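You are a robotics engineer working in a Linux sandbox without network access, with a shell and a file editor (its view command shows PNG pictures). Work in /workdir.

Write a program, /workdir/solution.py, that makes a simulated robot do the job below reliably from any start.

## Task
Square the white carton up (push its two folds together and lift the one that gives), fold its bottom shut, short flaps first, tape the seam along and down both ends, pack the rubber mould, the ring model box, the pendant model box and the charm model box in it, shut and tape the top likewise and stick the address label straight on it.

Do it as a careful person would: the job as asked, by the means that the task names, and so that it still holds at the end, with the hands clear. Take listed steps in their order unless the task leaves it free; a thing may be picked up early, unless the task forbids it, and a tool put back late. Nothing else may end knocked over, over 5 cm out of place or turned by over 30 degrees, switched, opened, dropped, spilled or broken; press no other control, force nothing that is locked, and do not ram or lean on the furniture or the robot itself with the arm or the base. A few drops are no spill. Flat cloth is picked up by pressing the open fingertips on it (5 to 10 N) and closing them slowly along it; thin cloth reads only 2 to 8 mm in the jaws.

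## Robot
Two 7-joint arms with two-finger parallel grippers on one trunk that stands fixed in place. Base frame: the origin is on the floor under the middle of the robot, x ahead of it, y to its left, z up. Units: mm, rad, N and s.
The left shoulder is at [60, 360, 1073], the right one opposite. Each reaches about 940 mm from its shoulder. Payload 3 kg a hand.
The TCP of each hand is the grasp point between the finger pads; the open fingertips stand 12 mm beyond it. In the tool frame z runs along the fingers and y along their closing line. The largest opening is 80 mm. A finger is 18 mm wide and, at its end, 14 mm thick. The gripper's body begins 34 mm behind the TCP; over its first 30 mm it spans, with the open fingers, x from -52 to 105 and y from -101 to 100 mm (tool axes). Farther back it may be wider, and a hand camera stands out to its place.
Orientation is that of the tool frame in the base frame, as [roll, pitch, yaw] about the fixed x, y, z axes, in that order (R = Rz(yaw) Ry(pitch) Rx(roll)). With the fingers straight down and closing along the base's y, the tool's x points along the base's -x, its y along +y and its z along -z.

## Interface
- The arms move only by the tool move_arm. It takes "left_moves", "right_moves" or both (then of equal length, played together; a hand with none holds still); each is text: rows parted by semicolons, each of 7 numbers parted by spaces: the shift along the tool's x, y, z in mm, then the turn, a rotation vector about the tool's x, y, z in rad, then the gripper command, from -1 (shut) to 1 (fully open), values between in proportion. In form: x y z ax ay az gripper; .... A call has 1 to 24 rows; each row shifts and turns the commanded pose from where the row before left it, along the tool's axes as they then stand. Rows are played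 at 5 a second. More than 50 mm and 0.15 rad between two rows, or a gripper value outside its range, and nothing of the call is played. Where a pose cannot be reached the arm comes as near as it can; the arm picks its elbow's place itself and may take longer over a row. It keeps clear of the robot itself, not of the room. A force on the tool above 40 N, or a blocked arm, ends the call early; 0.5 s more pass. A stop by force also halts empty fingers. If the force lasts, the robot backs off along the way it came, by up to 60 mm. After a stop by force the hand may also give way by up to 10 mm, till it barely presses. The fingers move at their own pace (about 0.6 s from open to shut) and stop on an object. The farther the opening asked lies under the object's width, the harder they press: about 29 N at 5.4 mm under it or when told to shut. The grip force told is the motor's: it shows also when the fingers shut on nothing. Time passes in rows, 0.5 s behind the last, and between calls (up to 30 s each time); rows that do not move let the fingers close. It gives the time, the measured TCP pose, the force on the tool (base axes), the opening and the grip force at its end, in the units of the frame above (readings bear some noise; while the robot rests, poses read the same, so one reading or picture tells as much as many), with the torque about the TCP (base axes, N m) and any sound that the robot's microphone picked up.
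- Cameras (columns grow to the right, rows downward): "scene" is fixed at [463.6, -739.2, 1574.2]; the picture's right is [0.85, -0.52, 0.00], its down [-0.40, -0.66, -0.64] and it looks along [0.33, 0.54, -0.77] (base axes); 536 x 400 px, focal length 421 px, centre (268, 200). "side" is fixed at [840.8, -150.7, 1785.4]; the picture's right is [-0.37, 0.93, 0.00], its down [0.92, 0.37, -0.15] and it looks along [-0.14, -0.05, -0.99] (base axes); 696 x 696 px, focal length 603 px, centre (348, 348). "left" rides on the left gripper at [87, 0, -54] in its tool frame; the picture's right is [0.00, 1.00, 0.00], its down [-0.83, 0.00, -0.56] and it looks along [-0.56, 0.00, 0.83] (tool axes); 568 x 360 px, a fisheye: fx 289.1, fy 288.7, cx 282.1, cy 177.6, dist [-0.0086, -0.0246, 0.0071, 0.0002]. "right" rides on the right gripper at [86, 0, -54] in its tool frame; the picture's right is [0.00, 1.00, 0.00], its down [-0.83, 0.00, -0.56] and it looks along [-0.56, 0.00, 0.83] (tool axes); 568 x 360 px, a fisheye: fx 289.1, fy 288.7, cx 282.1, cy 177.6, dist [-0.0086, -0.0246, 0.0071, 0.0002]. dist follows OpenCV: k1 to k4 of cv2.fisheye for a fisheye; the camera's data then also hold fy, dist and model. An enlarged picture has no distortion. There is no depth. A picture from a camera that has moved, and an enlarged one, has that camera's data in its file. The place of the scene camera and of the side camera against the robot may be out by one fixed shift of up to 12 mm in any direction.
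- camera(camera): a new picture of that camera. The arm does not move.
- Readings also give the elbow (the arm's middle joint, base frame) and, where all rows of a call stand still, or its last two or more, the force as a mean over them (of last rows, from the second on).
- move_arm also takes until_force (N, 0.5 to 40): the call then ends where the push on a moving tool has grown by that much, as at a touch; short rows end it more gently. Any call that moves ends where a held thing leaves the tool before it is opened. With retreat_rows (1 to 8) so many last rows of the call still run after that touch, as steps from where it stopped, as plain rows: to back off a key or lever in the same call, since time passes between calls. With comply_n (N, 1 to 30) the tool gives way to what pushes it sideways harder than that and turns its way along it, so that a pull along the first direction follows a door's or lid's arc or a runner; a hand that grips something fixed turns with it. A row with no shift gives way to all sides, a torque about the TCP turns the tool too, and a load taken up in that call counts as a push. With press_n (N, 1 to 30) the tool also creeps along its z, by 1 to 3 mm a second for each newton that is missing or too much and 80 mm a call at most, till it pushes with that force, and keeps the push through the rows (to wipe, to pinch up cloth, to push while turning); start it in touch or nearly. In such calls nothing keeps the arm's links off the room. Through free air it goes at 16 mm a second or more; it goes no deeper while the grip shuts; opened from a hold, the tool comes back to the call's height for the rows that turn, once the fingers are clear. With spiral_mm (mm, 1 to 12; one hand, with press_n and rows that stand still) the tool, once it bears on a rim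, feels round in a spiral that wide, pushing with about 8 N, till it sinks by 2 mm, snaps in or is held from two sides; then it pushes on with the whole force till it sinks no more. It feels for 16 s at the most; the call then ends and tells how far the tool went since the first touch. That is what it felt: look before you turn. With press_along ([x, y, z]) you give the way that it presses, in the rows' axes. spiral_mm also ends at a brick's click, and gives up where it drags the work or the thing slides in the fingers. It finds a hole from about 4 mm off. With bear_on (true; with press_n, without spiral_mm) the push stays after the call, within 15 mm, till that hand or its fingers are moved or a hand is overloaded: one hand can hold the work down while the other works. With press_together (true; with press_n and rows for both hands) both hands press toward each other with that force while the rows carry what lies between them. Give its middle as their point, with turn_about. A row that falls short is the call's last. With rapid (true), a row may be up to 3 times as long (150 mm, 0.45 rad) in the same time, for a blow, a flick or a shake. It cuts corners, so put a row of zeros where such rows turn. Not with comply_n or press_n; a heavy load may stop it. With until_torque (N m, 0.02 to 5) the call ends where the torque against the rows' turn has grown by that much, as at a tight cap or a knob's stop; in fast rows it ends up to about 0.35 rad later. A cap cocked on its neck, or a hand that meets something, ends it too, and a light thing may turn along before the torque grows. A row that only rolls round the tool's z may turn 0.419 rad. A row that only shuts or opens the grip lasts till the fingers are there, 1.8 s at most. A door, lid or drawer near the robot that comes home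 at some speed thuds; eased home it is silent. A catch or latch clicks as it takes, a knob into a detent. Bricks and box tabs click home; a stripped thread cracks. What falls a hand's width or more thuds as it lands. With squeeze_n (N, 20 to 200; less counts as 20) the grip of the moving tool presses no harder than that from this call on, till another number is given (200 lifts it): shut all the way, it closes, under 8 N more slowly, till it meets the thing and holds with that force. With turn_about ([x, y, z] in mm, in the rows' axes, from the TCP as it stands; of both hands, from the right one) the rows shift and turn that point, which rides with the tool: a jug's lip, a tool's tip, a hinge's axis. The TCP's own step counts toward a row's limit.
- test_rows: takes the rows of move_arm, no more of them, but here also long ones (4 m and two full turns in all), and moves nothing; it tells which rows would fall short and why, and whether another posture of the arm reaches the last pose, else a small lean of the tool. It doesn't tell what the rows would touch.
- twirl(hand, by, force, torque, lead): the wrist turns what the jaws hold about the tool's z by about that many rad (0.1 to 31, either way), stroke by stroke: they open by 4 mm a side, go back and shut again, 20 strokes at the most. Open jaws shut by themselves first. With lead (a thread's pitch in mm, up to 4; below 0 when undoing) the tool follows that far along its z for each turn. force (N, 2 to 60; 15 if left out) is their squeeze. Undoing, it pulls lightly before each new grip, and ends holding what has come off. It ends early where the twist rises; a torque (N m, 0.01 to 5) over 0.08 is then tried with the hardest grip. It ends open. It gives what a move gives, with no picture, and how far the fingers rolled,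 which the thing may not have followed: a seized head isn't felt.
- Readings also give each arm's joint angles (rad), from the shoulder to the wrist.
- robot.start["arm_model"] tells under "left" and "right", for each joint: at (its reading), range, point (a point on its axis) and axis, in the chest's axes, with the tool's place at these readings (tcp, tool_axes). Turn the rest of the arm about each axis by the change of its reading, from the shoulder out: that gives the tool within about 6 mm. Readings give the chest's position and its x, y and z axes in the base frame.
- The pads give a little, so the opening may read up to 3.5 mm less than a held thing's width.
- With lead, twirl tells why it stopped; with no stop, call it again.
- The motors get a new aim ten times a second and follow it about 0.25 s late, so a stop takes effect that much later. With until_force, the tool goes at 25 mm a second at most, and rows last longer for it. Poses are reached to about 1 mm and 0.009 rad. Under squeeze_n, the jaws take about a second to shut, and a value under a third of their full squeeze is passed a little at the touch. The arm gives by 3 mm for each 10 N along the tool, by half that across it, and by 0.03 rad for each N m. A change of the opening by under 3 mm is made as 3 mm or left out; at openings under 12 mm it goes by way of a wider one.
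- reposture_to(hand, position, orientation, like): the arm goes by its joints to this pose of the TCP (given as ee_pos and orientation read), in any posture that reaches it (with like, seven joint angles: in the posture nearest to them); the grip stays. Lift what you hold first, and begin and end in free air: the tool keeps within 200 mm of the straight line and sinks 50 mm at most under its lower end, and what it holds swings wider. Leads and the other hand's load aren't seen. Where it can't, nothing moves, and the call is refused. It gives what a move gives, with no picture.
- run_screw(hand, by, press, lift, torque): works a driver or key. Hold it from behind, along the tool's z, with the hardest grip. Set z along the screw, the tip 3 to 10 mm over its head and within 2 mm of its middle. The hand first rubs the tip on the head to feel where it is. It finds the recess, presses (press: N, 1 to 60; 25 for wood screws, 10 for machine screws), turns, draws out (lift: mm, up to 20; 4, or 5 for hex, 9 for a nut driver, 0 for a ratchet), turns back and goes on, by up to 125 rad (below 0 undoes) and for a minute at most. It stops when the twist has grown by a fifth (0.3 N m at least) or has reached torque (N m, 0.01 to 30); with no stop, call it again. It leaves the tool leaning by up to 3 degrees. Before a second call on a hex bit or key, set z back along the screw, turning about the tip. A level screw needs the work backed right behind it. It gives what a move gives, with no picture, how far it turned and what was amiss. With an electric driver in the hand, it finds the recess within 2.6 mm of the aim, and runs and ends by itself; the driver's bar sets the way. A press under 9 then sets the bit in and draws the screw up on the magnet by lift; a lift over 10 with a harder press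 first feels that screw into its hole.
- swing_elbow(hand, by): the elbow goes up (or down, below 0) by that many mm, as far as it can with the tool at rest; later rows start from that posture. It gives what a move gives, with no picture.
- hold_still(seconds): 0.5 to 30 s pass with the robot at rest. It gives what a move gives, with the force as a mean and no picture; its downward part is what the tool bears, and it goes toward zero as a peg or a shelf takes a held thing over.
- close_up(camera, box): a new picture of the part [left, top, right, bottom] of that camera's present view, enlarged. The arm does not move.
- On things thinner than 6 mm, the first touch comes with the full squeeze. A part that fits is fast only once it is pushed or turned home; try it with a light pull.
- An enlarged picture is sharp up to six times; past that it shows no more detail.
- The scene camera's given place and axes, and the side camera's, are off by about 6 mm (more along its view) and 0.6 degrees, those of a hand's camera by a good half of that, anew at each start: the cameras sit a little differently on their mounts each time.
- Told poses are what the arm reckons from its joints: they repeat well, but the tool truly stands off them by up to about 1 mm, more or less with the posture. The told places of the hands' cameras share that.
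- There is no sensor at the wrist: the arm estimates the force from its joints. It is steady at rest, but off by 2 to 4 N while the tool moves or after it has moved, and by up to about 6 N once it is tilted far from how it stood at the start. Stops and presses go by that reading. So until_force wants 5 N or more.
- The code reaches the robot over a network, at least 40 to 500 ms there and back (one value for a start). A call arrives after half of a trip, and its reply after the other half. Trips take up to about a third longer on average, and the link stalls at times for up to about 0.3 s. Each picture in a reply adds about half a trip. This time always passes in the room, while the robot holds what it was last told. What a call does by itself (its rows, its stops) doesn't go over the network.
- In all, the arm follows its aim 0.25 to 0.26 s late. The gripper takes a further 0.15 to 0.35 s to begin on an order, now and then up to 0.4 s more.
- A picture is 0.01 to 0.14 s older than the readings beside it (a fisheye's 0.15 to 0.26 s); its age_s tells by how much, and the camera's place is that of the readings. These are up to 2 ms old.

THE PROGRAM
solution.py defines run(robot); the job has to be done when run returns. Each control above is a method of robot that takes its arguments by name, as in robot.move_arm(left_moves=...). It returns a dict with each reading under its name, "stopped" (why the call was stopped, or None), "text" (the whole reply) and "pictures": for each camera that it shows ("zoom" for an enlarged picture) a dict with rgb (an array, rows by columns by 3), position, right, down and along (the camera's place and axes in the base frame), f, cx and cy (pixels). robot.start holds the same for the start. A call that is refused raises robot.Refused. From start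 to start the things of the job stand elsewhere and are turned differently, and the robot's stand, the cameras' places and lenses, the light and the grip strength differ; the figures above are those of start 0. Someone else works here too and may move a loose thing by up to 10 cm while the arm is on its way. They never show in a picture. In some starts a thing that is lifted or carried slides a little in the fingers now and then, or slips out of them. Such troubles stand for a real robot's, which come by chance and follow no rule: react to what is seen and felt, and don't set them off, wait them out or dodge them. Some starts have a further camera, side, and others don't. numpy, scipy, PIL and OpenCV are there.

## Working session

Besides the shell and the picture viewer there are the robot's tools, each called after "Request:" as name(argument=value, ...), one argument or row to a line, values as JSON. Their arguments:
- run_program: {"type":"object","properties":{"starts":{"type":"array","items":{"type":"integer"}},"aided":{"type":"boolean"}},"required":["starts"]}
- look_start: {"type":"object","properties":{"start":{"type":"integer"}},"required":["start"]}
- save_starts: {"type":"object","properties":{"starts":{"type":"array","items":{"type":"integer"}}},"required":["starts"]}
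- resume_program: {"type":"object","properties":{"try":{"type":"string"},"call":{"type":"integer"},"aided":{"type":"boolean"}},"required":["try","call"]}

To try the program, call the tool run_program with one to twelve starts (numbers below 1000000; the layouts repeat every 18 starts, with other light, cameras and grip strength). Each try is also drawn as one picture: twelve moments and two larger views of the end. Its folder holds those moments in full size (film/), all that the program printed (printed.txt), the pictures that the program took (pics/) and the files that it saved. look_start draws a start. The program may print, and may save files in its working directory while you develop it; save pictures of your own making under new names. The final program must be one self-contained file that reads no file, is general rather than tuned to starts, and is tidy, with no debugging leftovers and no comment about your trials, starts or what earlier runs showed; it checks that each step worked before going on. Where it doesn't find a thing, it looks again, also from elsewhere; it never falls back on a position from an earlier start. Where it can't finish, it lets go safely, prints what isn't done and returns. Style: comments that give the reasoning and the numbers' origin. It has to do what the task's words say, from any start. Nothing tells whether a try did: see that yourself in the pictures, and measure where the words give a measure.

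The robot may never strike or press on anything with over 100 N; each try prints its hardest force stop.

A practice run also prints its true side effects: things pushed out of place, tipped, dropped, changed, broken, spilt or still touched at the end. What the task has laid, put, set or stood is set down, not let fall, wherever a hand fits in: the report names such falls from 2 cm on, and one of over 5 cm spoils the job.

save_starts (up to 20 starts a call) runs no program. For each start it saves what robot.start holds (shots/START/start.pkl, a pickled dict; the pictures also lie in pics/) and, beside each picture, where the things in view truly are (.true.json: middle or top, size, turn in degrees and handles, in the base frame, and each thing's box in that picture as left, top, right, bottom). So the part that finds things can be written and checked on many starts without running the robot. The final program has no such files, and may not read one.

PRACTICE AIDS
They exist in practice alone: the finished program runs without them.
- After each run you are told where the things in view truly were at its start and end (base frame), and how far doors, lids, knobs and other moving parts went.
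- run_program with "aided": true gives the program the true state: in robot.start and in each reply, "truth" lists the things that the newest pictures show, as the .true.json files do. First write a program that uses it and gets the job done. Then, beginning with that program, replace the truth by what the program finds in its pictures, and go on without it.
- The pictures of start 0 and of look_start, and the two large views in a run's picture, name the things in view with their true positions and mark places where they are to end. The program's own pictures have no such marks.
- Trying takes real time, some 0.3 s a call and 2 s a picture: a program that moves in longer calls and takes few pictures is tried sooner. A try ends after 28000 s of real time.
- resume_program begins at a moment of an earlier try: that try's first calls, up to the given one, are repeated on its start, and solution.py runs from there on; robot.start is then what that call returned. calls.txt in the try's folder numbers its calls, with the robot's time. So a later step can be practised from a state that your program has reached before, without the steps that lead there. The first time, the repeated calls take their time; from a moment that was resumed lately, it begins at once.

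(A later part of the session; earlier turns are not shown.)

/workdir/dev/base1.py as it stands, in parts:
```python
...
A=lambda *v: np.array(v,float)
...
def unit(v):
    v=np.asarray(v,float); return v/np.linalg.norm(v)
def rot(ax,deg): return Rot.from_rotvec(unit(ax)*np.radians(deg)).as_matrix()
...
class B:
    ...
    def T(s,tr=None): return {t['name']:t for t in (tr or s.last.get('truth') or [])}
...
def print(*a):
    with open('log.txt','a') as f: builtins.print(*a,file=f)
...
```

```bash
cd /workdir; ls . dev runs tmp; cat dev/base1.py
```

```text
.:
dev
pics
runs
shots
solution.py
start0
tmp

dev:
base0.py
base1.py
e1.py
kin.py
last.sh
mont.py

runs:
002_start0
003_start0
004_start13
005_start13
006_start13
007_start13
008_start13
009_start13
010_start13
011_start13
012_start13
013_start13
014_start13
015_start13
016_start13

tmp:
k1.py
m.png
ortho.py
scene0.png
scene1.png
side0.png
side1.png
side2.png
import numpy as np, cv2, time, json, pickle
from scipy.spatial.transform import Rotation as Rot
A=lambda *v: np.array(v,float)
X,Y,Z=np.eye(3)
def rpy(o): return Rot.from_euler('xyz',o).as_matrix()
def unit(v):
    v=np.asarray(v,float); return v/np.linalg.norm(v)
def rot(ax,deg): return Rot.from_rotvec(unit(ax)*np.radians(deg)).as_matrix()
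def rvec(R): return Rot.from_matrix(R).as_rotvec()
def rmat(v): return Rot.from_rotvec(v).as_matrix()
def frame(z,y=None,x=None):
    z=unit(z)
    if y is None: y=np.cross(z,x)
    y=np.asarray(y,float); y=unit(y-z*(y@z)); return np.column_stack([np.cross(y,z),y,z])
def proj(c,P):
    d=np.asarray(P,float)-c['position']; x,y,z=d@c['right'],d@c['down'],d@c['along']
    if c.get('model')=='fisheye':
        r=np.hypot(x,y)+1e-9; t=np.arctan2(r,z); k=c['dist']; td=t*(1+k[0]*t**2+k[1]*t**4+k[2]*t**6+k[3]*t**8)
        return np.stack([c['cx']+c['f']*td*x/r,c['cy']+c['fy']*td*y/r],-1)
    return np.stack([c['cx']+c['f']*x/z,c['cy']+c.get('fy',c['f'])*y/z],-1)
def campose(pos,target,right):
    al=unit(np.array(target,float)-pos); r=np.array(right,float); r=unit(r-al*(r@al)); dn=np.cross(al,r)
    R=np.column_stack([r,dn,al])@np.array([[0,1,0],[-0.828,0,-0.561],[-0.561,0,0.828]])
    R=Rot.from_matrix(R).as_matrix()
    return np.array(pos)-R@[86.5,0,-54],R
class B:
    def __init__(s,robot):
        s.r=robot; s.last=robot.start; s.g={h:robot.start[h+'_opening'] if robot.start[h+'_finger_force']<3 else 0 for h in('left','right')}
        s.cmd={h:s.pose(h) for h in s.g}; s.n=0; s.cams={}; s.camref={}
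        for c,p in robot.start['pictures'].items(): s.note(c,p)
    def note(s,c,p):
        s.cams[c]=p
        if c in s.g: s.camref[c]=s.pose(c)
    def pose(s,h): return np.array(s.last[h+'_ee_pos'],float),rpy(s.last[h+'_orientation'])
    def F(s,h): return np.array(s.last[h+'_force'])
    def mv(s,left=None,right=None,step=40,astep=0.14,rest=0,**kw):
        W={h:(w if isinstance(w,list) else [w]) for h,w in(('left',left),('right',right)) if w is not None}
        N=max(len(w) for w in W.values()); cur={h:(*s.cmd[h],s.g[h]) for h in W}; seq={h:[] for h in W}
        for k in range(N):
            nx={}
            for h in W:
                w=tuple(W[h][min(k,len(W[h])-1)])+(None,None)
                nx[h]=tuple(c if v is None else (np.asarray(v,float) if i<2 else v) for i,(c,v) in enumerate(zip(cur[h],w)))
            n=max(1,int(np.ceil(max(max(np.linalg.norm(nx[h][0]-cur[h][0])/step,np.linalg.norm(rvec(cur[h][1].T@nx[h][1]))/astep) for h in W))))
            for h in W:
                rv=rvec(cur[h][1].T@nx[h][1])
                for i in range(1,n+1): seq[h].append((cur[h][0]+(nx[h][0]-cur[h][0])*i/n,cur[h][1]@rmat(rv*i/n),nx[h][2]))
            cur=nx
        for h in W: seq[h]+=[seq[h][-1]]*rest
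        N=len(seq[h])
        for i in range(0,N,24):
            a={}
            for h in W:
                p,R=s.base(h); rows=[]
                for p1,R1,g in seq[h][i:i+24]:
                    rows.append(' '.join('%.4f'%x for x in [*(R.T@(p1-p)),*rvec(R.T@R1),np.clip(g/40-1,-1,1)])); p,R=p1,R1
                a[h+'_moves']=';'.join(rows); s.cmd[h]=(p,R); s.g[h]=g
            s.last=s.r.move_arm(**a,**kw)
            for k,v in s.last.items():
                if k not in s.r.start and 'allow' not in k and k not in('truth',) and 'mean' not in k and not k.startswith('stop'): print('   !',k,':',v)
            for h in W:
                if s.last['stopped'] or kw.get('press_n') or kw.get('comply_n') or h+' hand out of' in s.last['text']: s.cmd[h]=s.pose(h)
            for h in W:
                e=np.linalg.norm(s.cmd[h][0]-s.pose(h)[0]); ea=np.linalg.norm(rvec(s.cmd[h][1].T@s.pose(h)[1]))
                if (e>6 or ea>0.05) and np.linalg.norm(s.F(h))<8: print('   OFF',h,(s.pose(h)[0]-s.cmd[h][0]).round(1),round(ea,3))
            if s.last['stopped']: print('   STOP',s.last['stopped'][:90]); break
        return s.last
    def base(s,h): return s.cmd[h]
    def go(s,h,p=None,R=None,g=None,**kw): return s.mv(**{h:(p,R,g)},**kw)
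    def rel(s,h,d,R=None,g=None,**kw): return s.go(h,s.cmd[h][0]+d,R,g,**kw)
    def grip(s,h,g,**kw): return s.go(h,None,None,g,**kw)
    def repost(s,h,p,R,like=None):
        kw={} if like is None else {'like':[float(x) for x in like]}
        s.last=s.r.reposture_to(hand=h,position=[float(x) for x in p],orientation=Rot.from_matrix(R).as_euler('xyz').tolist(),**kw)
        s.cmd[h]=s.pose(h)
    def wait(s,t): s.last=s.r.hold_still(seconds=t)
    def st(s,tag,hs=('left','right')):
        print(tag,'t=%.1f'%s.last['time'],' | '.join('%s p%s F%s o%.1f'%(h[0],s.last[h+'_ee_pos'],s.last[h+'_force'],s.last[h+'_opening']) for h in hs))
    def cam(s,c):
        if c not in s.cams: s.note(c,s.r.camera(camera=c)['pictures'][c])
        p=dict(s.cams[c])
        if c in('left','right'):
            p0,R0=s.camref[c]; p1,R1=s.pose(c);M=R1@R0.T
            p['position']=p1+M@(p['position']-p0)
            for k in('right','down','along'): p[k]=M@p[k]
        return p
    def keep(s,c,z,name):
        im=z['rgb'][:,:,::-1]
        if c in('left','right'): im=im[::-1,::-1]
        s.n+=1; name='v%02d_%s'%(s.n,name)
        cv2.imwrite(name+'.png',im); pickle.dump(dict(z,poses={h:s.pose(h) for h in s.g},truth=s.truth),open(name+'.pkl','wb'))
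        return z
    def snap(s,c,name):
        r=s.r.camera(camera=c); s.truth=r.get('truth'); return s.keep(c,r['pictures'][c],name)
    def zoom(s,c,P,rad,name):
        p=s.cam(c); uv=proj(p,[P])[0]; r=rad/np.linalg.norm(np.array(P)-p['position'])*p['f']
        H,W=p['rgb'].shape[:2]
        box=[int(max(0,uv[0]-r)),int(max(0,uv[1]-r)),int(min(W,uv[0]+r)),int(min(H,uv[1]+r))]
        r=s.r.close_up(camera=c,box=box); s.truth=r.get('truth')
        return s.keep(c,r['pictures']['zoom'],name)
    def T(s,tr=None): return {t['name']:t for t in (tr or s.last.get('truth') or [])}
    def tr(s,tag='',tr=None,more=()):
        T=s.T(tr); o=[]
        for n,t in sorted(T.items()):
            if 'now' in t and 'carton' in n: o.append(''.join(w[0] for w in n.replace('back','K').split()[2:])+'=%g'%(round(t['now'],1 if 'wall' in n else 0)+0))
            elif n=='white carton' or any(m in n for m in more): o.append('%s %s y%s t%s'%(n,t.get('centre',t.get('top')),t['yaw'],t.get('tilt')))
        print('  T',tag,' '.join(o))
import builtins
def print(*a):
    with open('log.txt','a') as f: builtins.print(*a,file=f)
def cframe(b):
    T=b.T(); c=A(*T['white carton']['centre']); c[2]=740
    a=np.radians(T['white carton']['yaw']); u=A(np.cos(a),np.sin(a),0); return c,u,np.cross(Z,u)
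```

```bash
cd /workdir; cat dev/e1.py; cat dev/kin.py; cat dev/last.sh; cat dev/mont.py; ls runs/016_start13; cat shots/13/pics/000_scene.true.json | head -c 5000
```

```text
def run(robot):
    b=B(robot)
    b.go('left',[500,450,1050])
    G=A(680,-521,769); a=np.radians(-9); ga=A(np.cos(a),np.sin(a),0)
    for k,(s,h,r) in enumerate(((-90,300,90),(30,300,90),(125,260,50))):
        P=G+s*ga
        b.go('right',*campose(P+h*Z-10*X,P,Y)); b.wait(0.5); b.zoom('right',P,r,'gun')
    b.go('right',[600,-400,1000],frame(-Z,Y))
    b.go('right',*campose(G+[-60,300,130],G-50*ga,X)); b.wait(0.5); b.zoom('right',G-50*ga,130,'gunside')
    b.go('right',[550,-350,1100],frame(-Z,Y))
    rng=np.random.default_rng(0); D=[]
    for i in range(40):
        w={}
        for h,sg in(('left',1),('right',-1)):
            p=A(520,sg*380,1130)+rng.uniform(-1,1,3)*[110,130,60]
            R=rmat(rng.uniform(-1,1,3)*[0.8,0.6,0])@rot(Z,rng.uniform(-70,70))@frame(-Z,Y)
            w[h]=(p,R) if i%5!=4 else b.cmd[h]
        d={h:dict(q0=b.last[h+'_joint angles'],c0=b.cmd[h],c1=w[h]) for h in w}
        t=b.last['time']; b.mv(**w,rest=10 if i%5==4 else 0)
        for h in w: d[h].update(q1=b.last[h+'_joint angles'],m=b.pose(h),F=b.F(h),t=b.last['time']-t,short='out of' in b.last['text'])
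        D.append(d)
    pickle.dump((D,robot.start['arm_model']),open('kin.pkl','wb'))
import numpy as np
from scipy.spatial.transform import Rotation as Rot
def axrot(a,t):
    K=np.array([[0,-a[2],a[1]],[a[2],0,-a[0]],[-a[1],a[0],0]]); return np.eye(3)+np.sin(t)*K+(1-np.cos(t))*K@K
class Arm:
    def __init__(s,m):
        s.q0=np.array(m['at']); s.rng=np.array(m['range']); s.P=np.array(m['point'])+[0,0,1073]; s.A=np.array(m['axis']); s.A/=np.linalg.norm(s.A,axis=1)[:,None]
        s.tcp=np.array(m['tcp'])+[0,0,1073]; s.R=Rot.from_matrix(np.array(m['tool_axes']).T).as_matrix()
    def fk(s,q):
        R=np.eye(3); t=np.zeros(3); P=np.zeros((7,3)); A=np.zeros((7,3))
        for i in range(7):
            P[i]=R@s.P[i]+t; A[i]=R@s.A[i]; R=R@axrot(s.A[i],q[i]-s.q0[i]); t=P[i]-R@s.P[i]
        p=R@s.tcp+t
        return p,R@s.R,P,A
    def jac(s,q):
        p,R,P,A=s.fk(q); return p,R,np.vstack([np.cross(A,p-P).T/1000,A.T])
#!/bin/bash
# usage: last.sh cols width  -> prints newest run's log, montage of its v*.png into tmp/m.png
d=$(ls -d /workdir/runs/* | sort -V | tail -1); echo $d; cut -c1-${CUT:-260} $d/log.txt | tail -${TAIL:-80}
cd /workdir; ls $d/v*.png >/dev/null 2>&1 && python3 dev/mont.py ${1:-3} ${2:-500} $d/v*.png
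date
import sys,cv2,numpy as np,os
def mont(files,out,cols=3,w=None):
    ims=[cv2.imread(f) for f in files]
    if w: ims=[cv2.resize(i,(w,int(i.shape[0]*w/i.shape[1])),interpolation=cv2.INTER_AREA) for i in ims]
    H=max(i.shape[0] for i in ims);W=max(i.shape[1] for i in ims)
    rows=(len(ims)+cols-1)//cols
    M=np.zeros((rows*H,cols*W,3),np.uint8)
    for k,(i,f) in enumerate(zip(ims,files)):
        i=i.copy(); cv2.putText(i,os.path.basename(f)[:-4],(4,14),0,0.5,(0,255,255),1)
        M[k//cols*H:k//cols*H+i.shape[0],k%cols*W:k%cols*W+i.shape[1]]=i
    cv2.imwrite(out,M)
if __name__=='__main__':
    mont(sys.argv[3:],'tmp/m.png',int(sys.argv[1]),int(sys.argv[2]) or None)
calls.txt
film
film.png
kin.pkl
log.txt
pics
printed.txt
solution.py
v01_gun.pkl
v01_gun.png
v02_gun.pkl
v02_gun.png
v03_gun.pkl
v03_gun.png
v04_gunside.pkl
v04_gunside.png
{"time_s": 0.0, "things": [{"name": "white carton", "centre": [541.0, -111.0, 742.0], "size": [210.0, 96.0, 4.0], "yaw": -96.0, "tilt": 0, "foot_top_z": [740.0, 743.0]}, {"name": "rubber mould", "centre": [510.0, 80.0, 750.0], "size": [48.0, 66.0, 21.0], "yaw": 19.0, "tilt": 0, "foot_top_z": [740.0, 761.0], "box": [165, 194, 208, 224]}, {"name": "white carton inside", "top": [500.0, -107.0, 818.0], "size": [198.0, 138.0], "yaw": -96.0}, {"name": "ring model box", "centre": [417.0, 76.0, 758.0], "size": [52.0, 52.0, 36.0], "yaw": 2.0, "tilt": 0, "foot_top_z": [740.0, 776.0], "box": [123, 207, 165, 246]}, {"name": "pendant model box", "centre": [506.0, 281.0, 755.0], "size": [70.0, 48.0, 30.0], "yaw": 59.0, "tilt": 0, "foot_top_z": [740.0, 770.0], "box": [120, 153, 146, 182]}, {"name": "charm model box", "centre": [623.0, 258.0, 755.0], "size": [60.0, 45.0, 30.0], "yaw": -105.0, "tilt": 0, "foot_top_z": [740.0, 770.0], "box": [171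, 141, 199, 167]}, {"name": "address label", "centre": [719.0, 113.0, 815.0], "size": [76.0, 114.0, 0.0], "yaw": -61.0, "tilt": 0, "foot_top_z": [814.0, 816.0], "box": [232, 125, 284, 156]}, {"name": "white carton left wall", "centre": [544.0, -81.0, 748.0], "moves": "turns", "axis": [-0.99, 0.1, 0.0], "pivot": [537.0, -156.0, 749.0], "now": 2.0, "shut_open": [90.0, 0.0], "box": [211, 214, 300, 274]}, {"name": "white carton back wall", "centre": [526.0, -261.0, 751.0], "moves": "turns", "axis": [-0.99, 0.1, 0.0], "pivot": [516.0, -365.0, 749.0], "now": 178.0, "shut_open": [90.0, 0.0], "box": [254, 253, 392, 364]}, {"name": "white carton front top flap", "centre": [627.0, -120.0, 742.0], "handles": [[657.0, -123.0, 742.0]], "moves": "turns", "axis": [-0.1, -0.99, 0.0], "pivot": [589.0, -116.0, 742.0], "now": 0.0, "shut_open": [90.0, 0.0], "box": [303, 239, 333, 254]}, {"name": "white carton left top flap", "centre": [626.0, -90.0, 748.0], "handles": [[656.0, -93.0, 748.0]], "moves": "turns", "axis": [0.1, 0.99, -0.03], "pivot": [588.0, -86.0, 748.0], "now": 0.0, "shut_open": [90.0, 0.0], "box": [253, 202, 333, 253]}, {"name": "white carton back top flap", "centre": [612.0, -269.0, 751.0], "handles": [[642.0, -272.0, 751.0]], "moves": "turns", "axis": [0.1, 0.99, 0.0], "pivot": [574.0, -265.0, 751.0], "now": 0.0, "shut_open": [90.0, 0.0], "box": [304, 238, 426, 330]}, {"name": "white carton front bottom flap", "centre": [456.0, -103.0, 742.0], "handles": [[429.0, -66.0, 742.0]], "moves": "turns", "axis": [0.1, 0.99, 0.0], "pivot": [493.0, -107.0, 742.0], "now": 0.0, "shut_open": [90.0, 0.0], "box": [172, 248, 253, 323]}, {"name": "white carton left bottom flap", "centre": [462.0, -73.0, 748.0], "handles": [[430.0, -94.0, 749.0]], "moves": "turns", "axis": [-0.1, -0.99, 0.03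], "pivot": [500.0, -77.0, 748.0], "now": 0.0, "shut_open": [90.0, 0.0], "box": [174, 232, 255, 294]}, {"name": "white carton back bottom flap", "centre": [440.0, -252.0, 751.0], "handles": [[407.0, -283.0, 751.0]], "moves": "turns", "axis": [-0.1, -0.99, 0.0], "pivot": [478.0, -256.0, 751.0], "now": 0.0, "shut_open": [90.0, 0.0], "box": [215, 276, 339, 390]}, {"name": "white carton right wall", "centre": [523.0, -291.0, 744.0], "moves": "turns", "axis": [-0.99, 0.1, 0.0], "pivot": [531.0, -216.0, 743.0], "now": 2.0, "shut_open": [90.0, 0.0], "box": [342, 334, 390, 364]}]}
```

```bash
cd /workdir; python3 dev/mont.py 2 568 runs/016_start13/v0*.png
```

```text
(no output)
```

View /workdir/tmp/m.png

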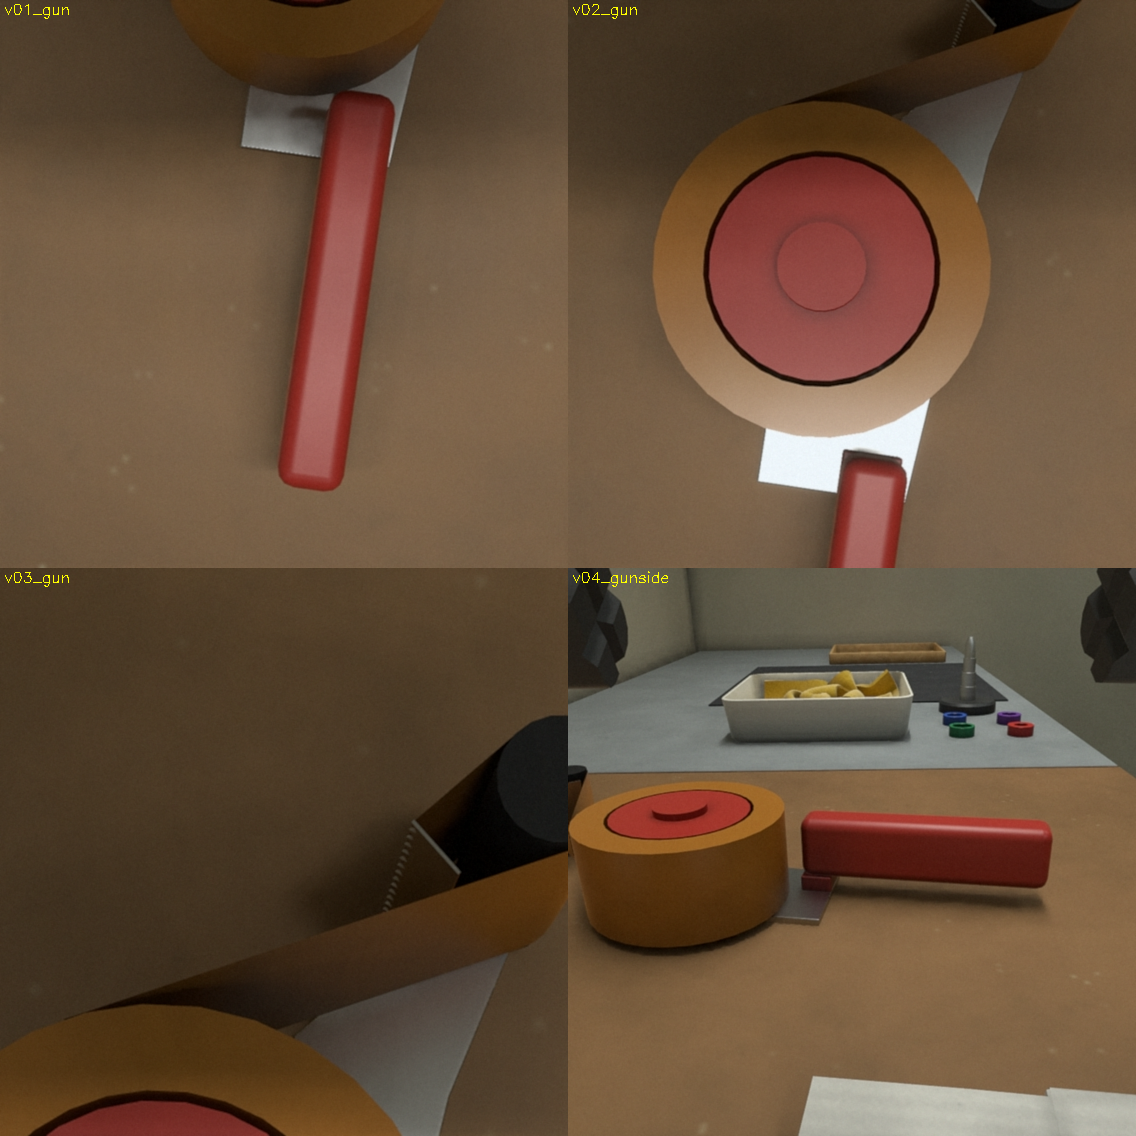

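View /workdir/start0/pics/000_scene.png

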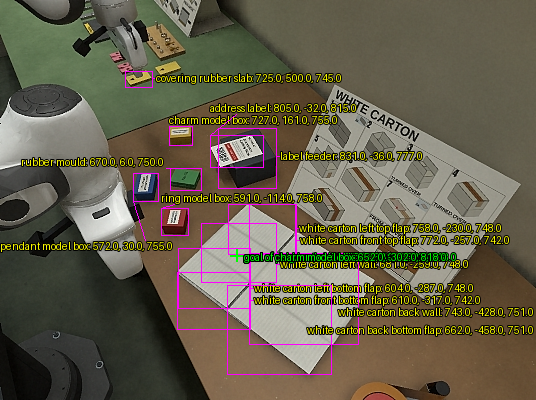

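```bash
cd /workdir; cat > tmp/g1.py <<'E'
import sys; sys.path.insert(0,'dev')
from base1 import *
from builtins import print
import glob
def ray(c,uv):
    x=(uv[0]-c['cx'])/c['f']; y=(uv[1]-c['cy'])/c.get('fy',c['f'])
    return unit(x*np.array(c['right'])+y*np.array(c['down'])+np.array(c['along']))
def onz(c,uv,z):
    d=ray(c,uv); return c['position']+d*(z-c['position'][2])/d[2]
G=A(680,-521,769); Rg=rot(Z,-9)
def g(c,uv,z): 
    H,W=c['rgb'].shape[:2]
    return (Rg.T@(onz(c,(W-1-uv[0],H-1-uv[1]),z)-G)).round(1)
c1,c2,c3,c4=[pickle.load(open(f,'rb')) for f in sorted(glob.glob('runs/016_start13/v0*.pkl'))]
print([t for t in c2['truth'] if 'gun' in t['name']] if c2['truth'] else None)
print('handle',g(c1,(335,92),782),g(c1,(395,99),782),g(c1,(277,486),782),g(c1,(342,491),782))
print('roll',g(c2,(653-568,268),793),g(c2,(990-568,268),793),g(c2,(821-568,101),793),g(c2,(821-568,437),793))
print('hub',g(c2,(708-568,268),795),g(c2,(935-568,268),795))
print('plate',g(c2,(759-568,481),742),g(c2,(906-568,500),742),g(c2,(989-568,152),742),g(c2,(1021-568,72),742))
print('roller',g(c3,(497,775-568),795),g(c3,(560,716-568),795),g(c3,(560,842-568),795))
print('blade',g(c3,(415,821-568),795),g(c3,(460,873-568),795),g(c3,(385,911-568),743))
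for f in sorted(glob.glob('runs/003_start0/nose_*.pkl')): print(f)
E
python3 tmp/g1.py; ls runs/003_start0; python3 dev/mont.py 3 400 runs/003_start0/nose*.png
```

```text
[{'name': 'red tape gun', 'centre': [680.0, -521.0, 769.0], 'size': [307.0, 125.0, 58.0], 'yaw': -9.0, 'tilt': 0, 'foot_top_z': [740.0, 798.0], 'handles': [[585.0, -524.0, 769.0]]}]
handle [-25.4  -8.4  13. ] [-24.7 -28.1  13. ] [-154.7   -9.6   13. ] [-153.   -30.5   13. ]
roll [26.1 61.6 24. ] [ 42.8 -44.2  24. ] [87.5 17.3 24. ] [-18.6   0.4  24. ]
hub [28.5 44.  26. ] [ 39.7 -26.8  26. ]
plate [-40.3  20.9 -27. ] [-38.7 -34.5 -27. ] [ 96.  -45.5 -27. ] [128.2 -52.9 -27. ]
roller [138.6 -37.9  26. ] [151.3 -47.7  26. ] [128.1 -51.2  26. ]
blade [127.8 -24.3  26. ] [119.5 -33.9  26. ] [133.1 -25.5 -26. ]
runs/003_start0/nose_f.pkl
runs/003_start0/nose_l.pkl
runs/003_start0/nose_l2.pkl
runs/003_start0/nose_r.pkl
runs/003_start0/nose_top.pkl
calls.txt
film
film.png
gun_top.pkl
gun_top.png
leaf0.pkl
leaf0.png
leaf1.pkl
leaf1.png
leaf2.pkl
leaf2.png
nose_f.pkl
nose_f.png
nose_l.pkl
nose_l.png
nose_l2.pkl
nose_l2.png
nose_r.pkl
nose_r.png
nose_top.pkl
nose_top.png
pics
printed.txt
solution.py
```

View /workdir/tmp/m.png

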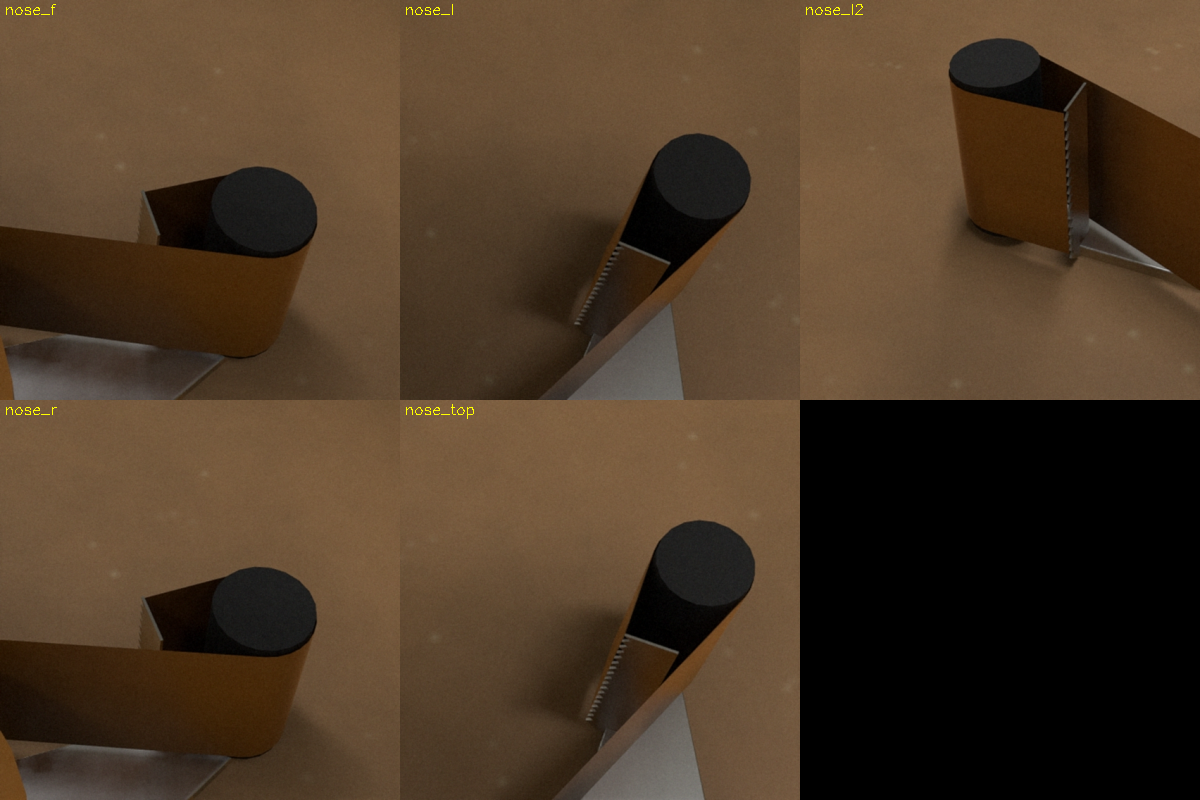

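```bash
cd /workdir
python3 - <<'E'
import pickle,numpy as np,json,glob
s=pickle.load(open('shots/13/start.pkl','rb'))
print(s['arm_model'])
print([k for k in s])
for i in range(18):
    T={}
    for f in glob.glob(f'shots/{i}/pics/*.true.json'):
        for t in json.load(open(f))['things']: T[t['name']]=t
    f=lambda n:(tuple(int(x) for x in T[n]['centre'][:2])+(int(T[n]['yaw']),)) if n in T else None
    print(i,'C',f('white carton'),'G',f('red tape gun'),'F',f('label feeder'),'L',f('address label'),'I',[f(n) for n in('rubber mould','ring model box','pendant model box','charm model box')])
E
cat tmp/ortho.py
```

```text
{'left': {'at': [0.13526, -0.37106, 0.15516, 2.5138, 0.06597, 0.99571, 0.2433], 'range': [[-2.86234, 2.86234], [-1.72788, 1.72788], [-2.86234, 2.86234], [0.10472, 3.03687], [-2.86234, 2.86234], [-0.57596, 3.12414], [-3.64774, 2.07694]], 'point': [[60.0, 360.0, 0.0], [60.0, 360.0, 0.0], [-53.5, 375.5, 294.5], [20.0, 352.6, 324.0], [374.9, 258.7, 184.3], [374.9, 258.7, 184.3], [460.3, 237.5, 77.4]], 'axis': [[0.0, 0.0, -1.0], [0.1348, 0.9909, 0.0], [0.3593, -0.0489, -0.9319], [0.2759, 0.9596, 0.056], [-0.8145, 0.2024, 0.5437], [0.2416, 0.9704, 0.0007], [-0.0005, -0.0006, 1.0]], 'slides': [False, False, False, False, False, False, False], 'tcp': [460.4, 237.6, -22.6], 'tool_axes': [[-1.0, 0.0007, -0.0005], [0.0007, 1.0, 0.0006], [0.0005, 0.0006, -1.0]]}, 'right': {'at': [0.29828, 0.03718, 0.08447, 2.24659, -0.00506, 0.85626, 0.38432], 'range': [[-2.86234, 2.86234], [-1.72788, 1.72788], [-2.86234, 2.86234], [0.10472, 3.03687], [-2.86234, 2.86234], [-0.57596, 3.12414], [-3.64774, 2.07694]], 'point': [[60.0, -360.0, 0.0], [60.0, -360.0, 0.0], [71.2, -356.5, 315.8], [147.7, -325.8, 312.7], [467.0, -196.6, 124.0], [467.0, -196.6, 124.0], [548.7, -163.5, 17.1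]], 'axis': [[0.0, 0.0, 1.0], [-0.2939, 0.9558, 0.0], [0.0355, 0.0109, 0.9993], [-0.3734, 0.9277, 0.0031], [0.701, 0.2843, -0.654], [-0.3764, 0.9264, -0.0007], [0.0017, -0.0001, -1.0]], 'slides': [False, False, False, False, False, False, False], 'tcp': [548.9, -163.5, -82.9], 'tool_axes': [[-1.0, -0.0016, -0.0017], [-0.0016, 1.0, -0.0001], [0.0017, -0.0001, -1.0]]}}
['stopped', 'text', 'time', 'left_ee_pos', 'left_orientation', 'left_force', 'left_moment', 'left_opening', 'left_finger_force', 'left_joint angles', 'left_elbow', 'right_ee_pos', 'right_orientation', 'right_force', 'right_moment', 'right_opening', 'right_finger_force', 'right_joint angles', 'right_elbow', 'chest position', 'chest axes', 'pictures', 'arm_model']
0 C (691, -287, -70) G None F (831, -36, -98) L (805, -32, -98) I [(670, 6, 47), (591, -114, 56), (572, 30, -119), (727, 161, -25)]
1 C (669, -246, -101) G None F (776, 4, -99) L (750, 8, -99) I [(746, 132, 62), (506, -6, -138), (529, 130, 177), (598, -23, 115)]
2 C (540, -135, -65) G None F (726, 175, -83) L (700, 172, -83) I [(586, 121, -176), (472, 45, -29), (541, 205, 1), (476, 132, 164)]
3 C (519, -210, -31) G (597, -507, 12) F (665, -11, -103) L (640, -5, -103) I [(535, 27, -10), (385, -1, -112), (434, 122, 21), (566, 181, 125)]
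4 C (550, -173, -27) G None F (681, 199, -115) L (657, 210, -115) I [(526, 73, 163), (442, 94, -19), (493, 306, -137), (530, 208, -31)]
5 C (637, -156, -125) G None F None L (780, 72, -82) I [(487, -33, -2), (596, 45, -110), (641, 177, 110), (561, 283, 29)]
6 C (596, -206, -80) G None F (757, 41, -99) L (731, 45, -99) I [(567, 229, -8), (508, 1, -163), (663, 181, -7), (595, 5, -22)]
7 C None G None F None L (896, -77, -109) I [(749, -81, -107), (775, 106, -19), (630, -89, 5), (788, 16, 92)]
8 C (574, -265, -105) G None F (726, -29, -111) L (702, -20, -111) I [(511, -22, -22), (541, 145, -176), (446, 103, -177), (692, 109, 31)]
9 C (493, -248, -88) G None F None L (681, -118, -117) I [(432, -77, 109), (503, 37, -71), (442, 172, -127), (628, 43, -95)]
10 C (652, -209, -97) G None F (690, -6, -71) L (665, -14, -71) I [(643, 147, 69), (468, -210, 70), (528, 21, -179), (401, -49, 125)]
11 C (552, -180, -96) G None F None L (777, 49, -83) I [(607, -11, 109), (544, 78, -142), (510, 238, -22), (652, 116, -1)]
12 C (692, -215, -100) G None F (714, 93, -96) L (688, 95, -96) I [(679, 213, -100), (583, 108, -157), (572, 256, 173), (625, -21, -6)]
13 C (541, -111, -96) G None F None L (719, 113, -61) I [(510, 80, 19), (417, 76, 2), (506, 281, 59), (623, 258, -105)]
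14 C (534, -145, -23) G None F None L (728, 75, -103) I [(559, 93, 115), (446, 104, 145), (629, 267, -126), (509, 232, 178)]
15 C (738, -282, -111) G None F None L (856, 33, -87) I [(703, -53, -41), (623, 55, 133), (736, 79, 118), (681, 209, -141)]
16 C (653, -147, -98) G None F None L (744, 157, -95) I [(626, 67, -31), (531, 50, -2), (579, 242, 57), (487, 177, 126)]
17 C (654, -116, -85) G None F (801, 152, -86) L (775, 150, -86) I [(621, 177, -73), (472, 141, -6), (503, 363, 83), (641, 387, 125)]
import sys; sys.path.insert(0,'dev')
from base0 import *
import pickle
ims=[]
for s in range(18):
    d=pickle.load(open(f'shots/{s}/start.pkl','rb'))
    k=3.0
    xs=np.arange(1150,250,-k); ys=np.arange(500,-950,-k)
    X,Y=np.meshgrid(xs,ys,indexing='ij'); P=np.stack([X,Y,X*0+742],-1)
    out=np.zeros(X.shape+(3,),np.uint8)
    for c in ['scene','side','left','right']:
        p=d['pictures'][c]; uv=proj(p,P).astype(np.float32)
        im=cv2.remap(p['rgb'],uv[...,0],uv[...,1],cv2.INTER_LINEAR)
        H,W=p['rgb'].shape[:2]
        ok=(uv[...,0]>0)&(uv[...,0]<W-1)&(uv[...,1]>0)&(uv[...,1]<H-1)
        if c in('left','right'): ok&=(uv[...,1]<245)&(np.hypot(uv[...,0]-284,uv[...,1]-180)<280)
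        if c=='right': ok&=Y<-50
        if c=='left': ok&=Y>-50
        out[ok]=im[ok]
    out=out[:,:,::-1].copy()
    for x in range(300,1150,100):
        for y in range(-900,500,100): cv2.circle(out,(int((500-y)/k),int((1150-x)/k)),2 if (y==0 or x==500) else 1,(0,255,255) if (y==0 or x==500) else (255,255,0),-1)
    cv2.putText(out,str(s),(5,22),0,0.8,(0,255,255),2)
    ims.append(out)
cv2.imwrite('tmp/m.png',np.vstack([np.hstack(ims[i*3:i*3+3]) for i in range(6)]))
```

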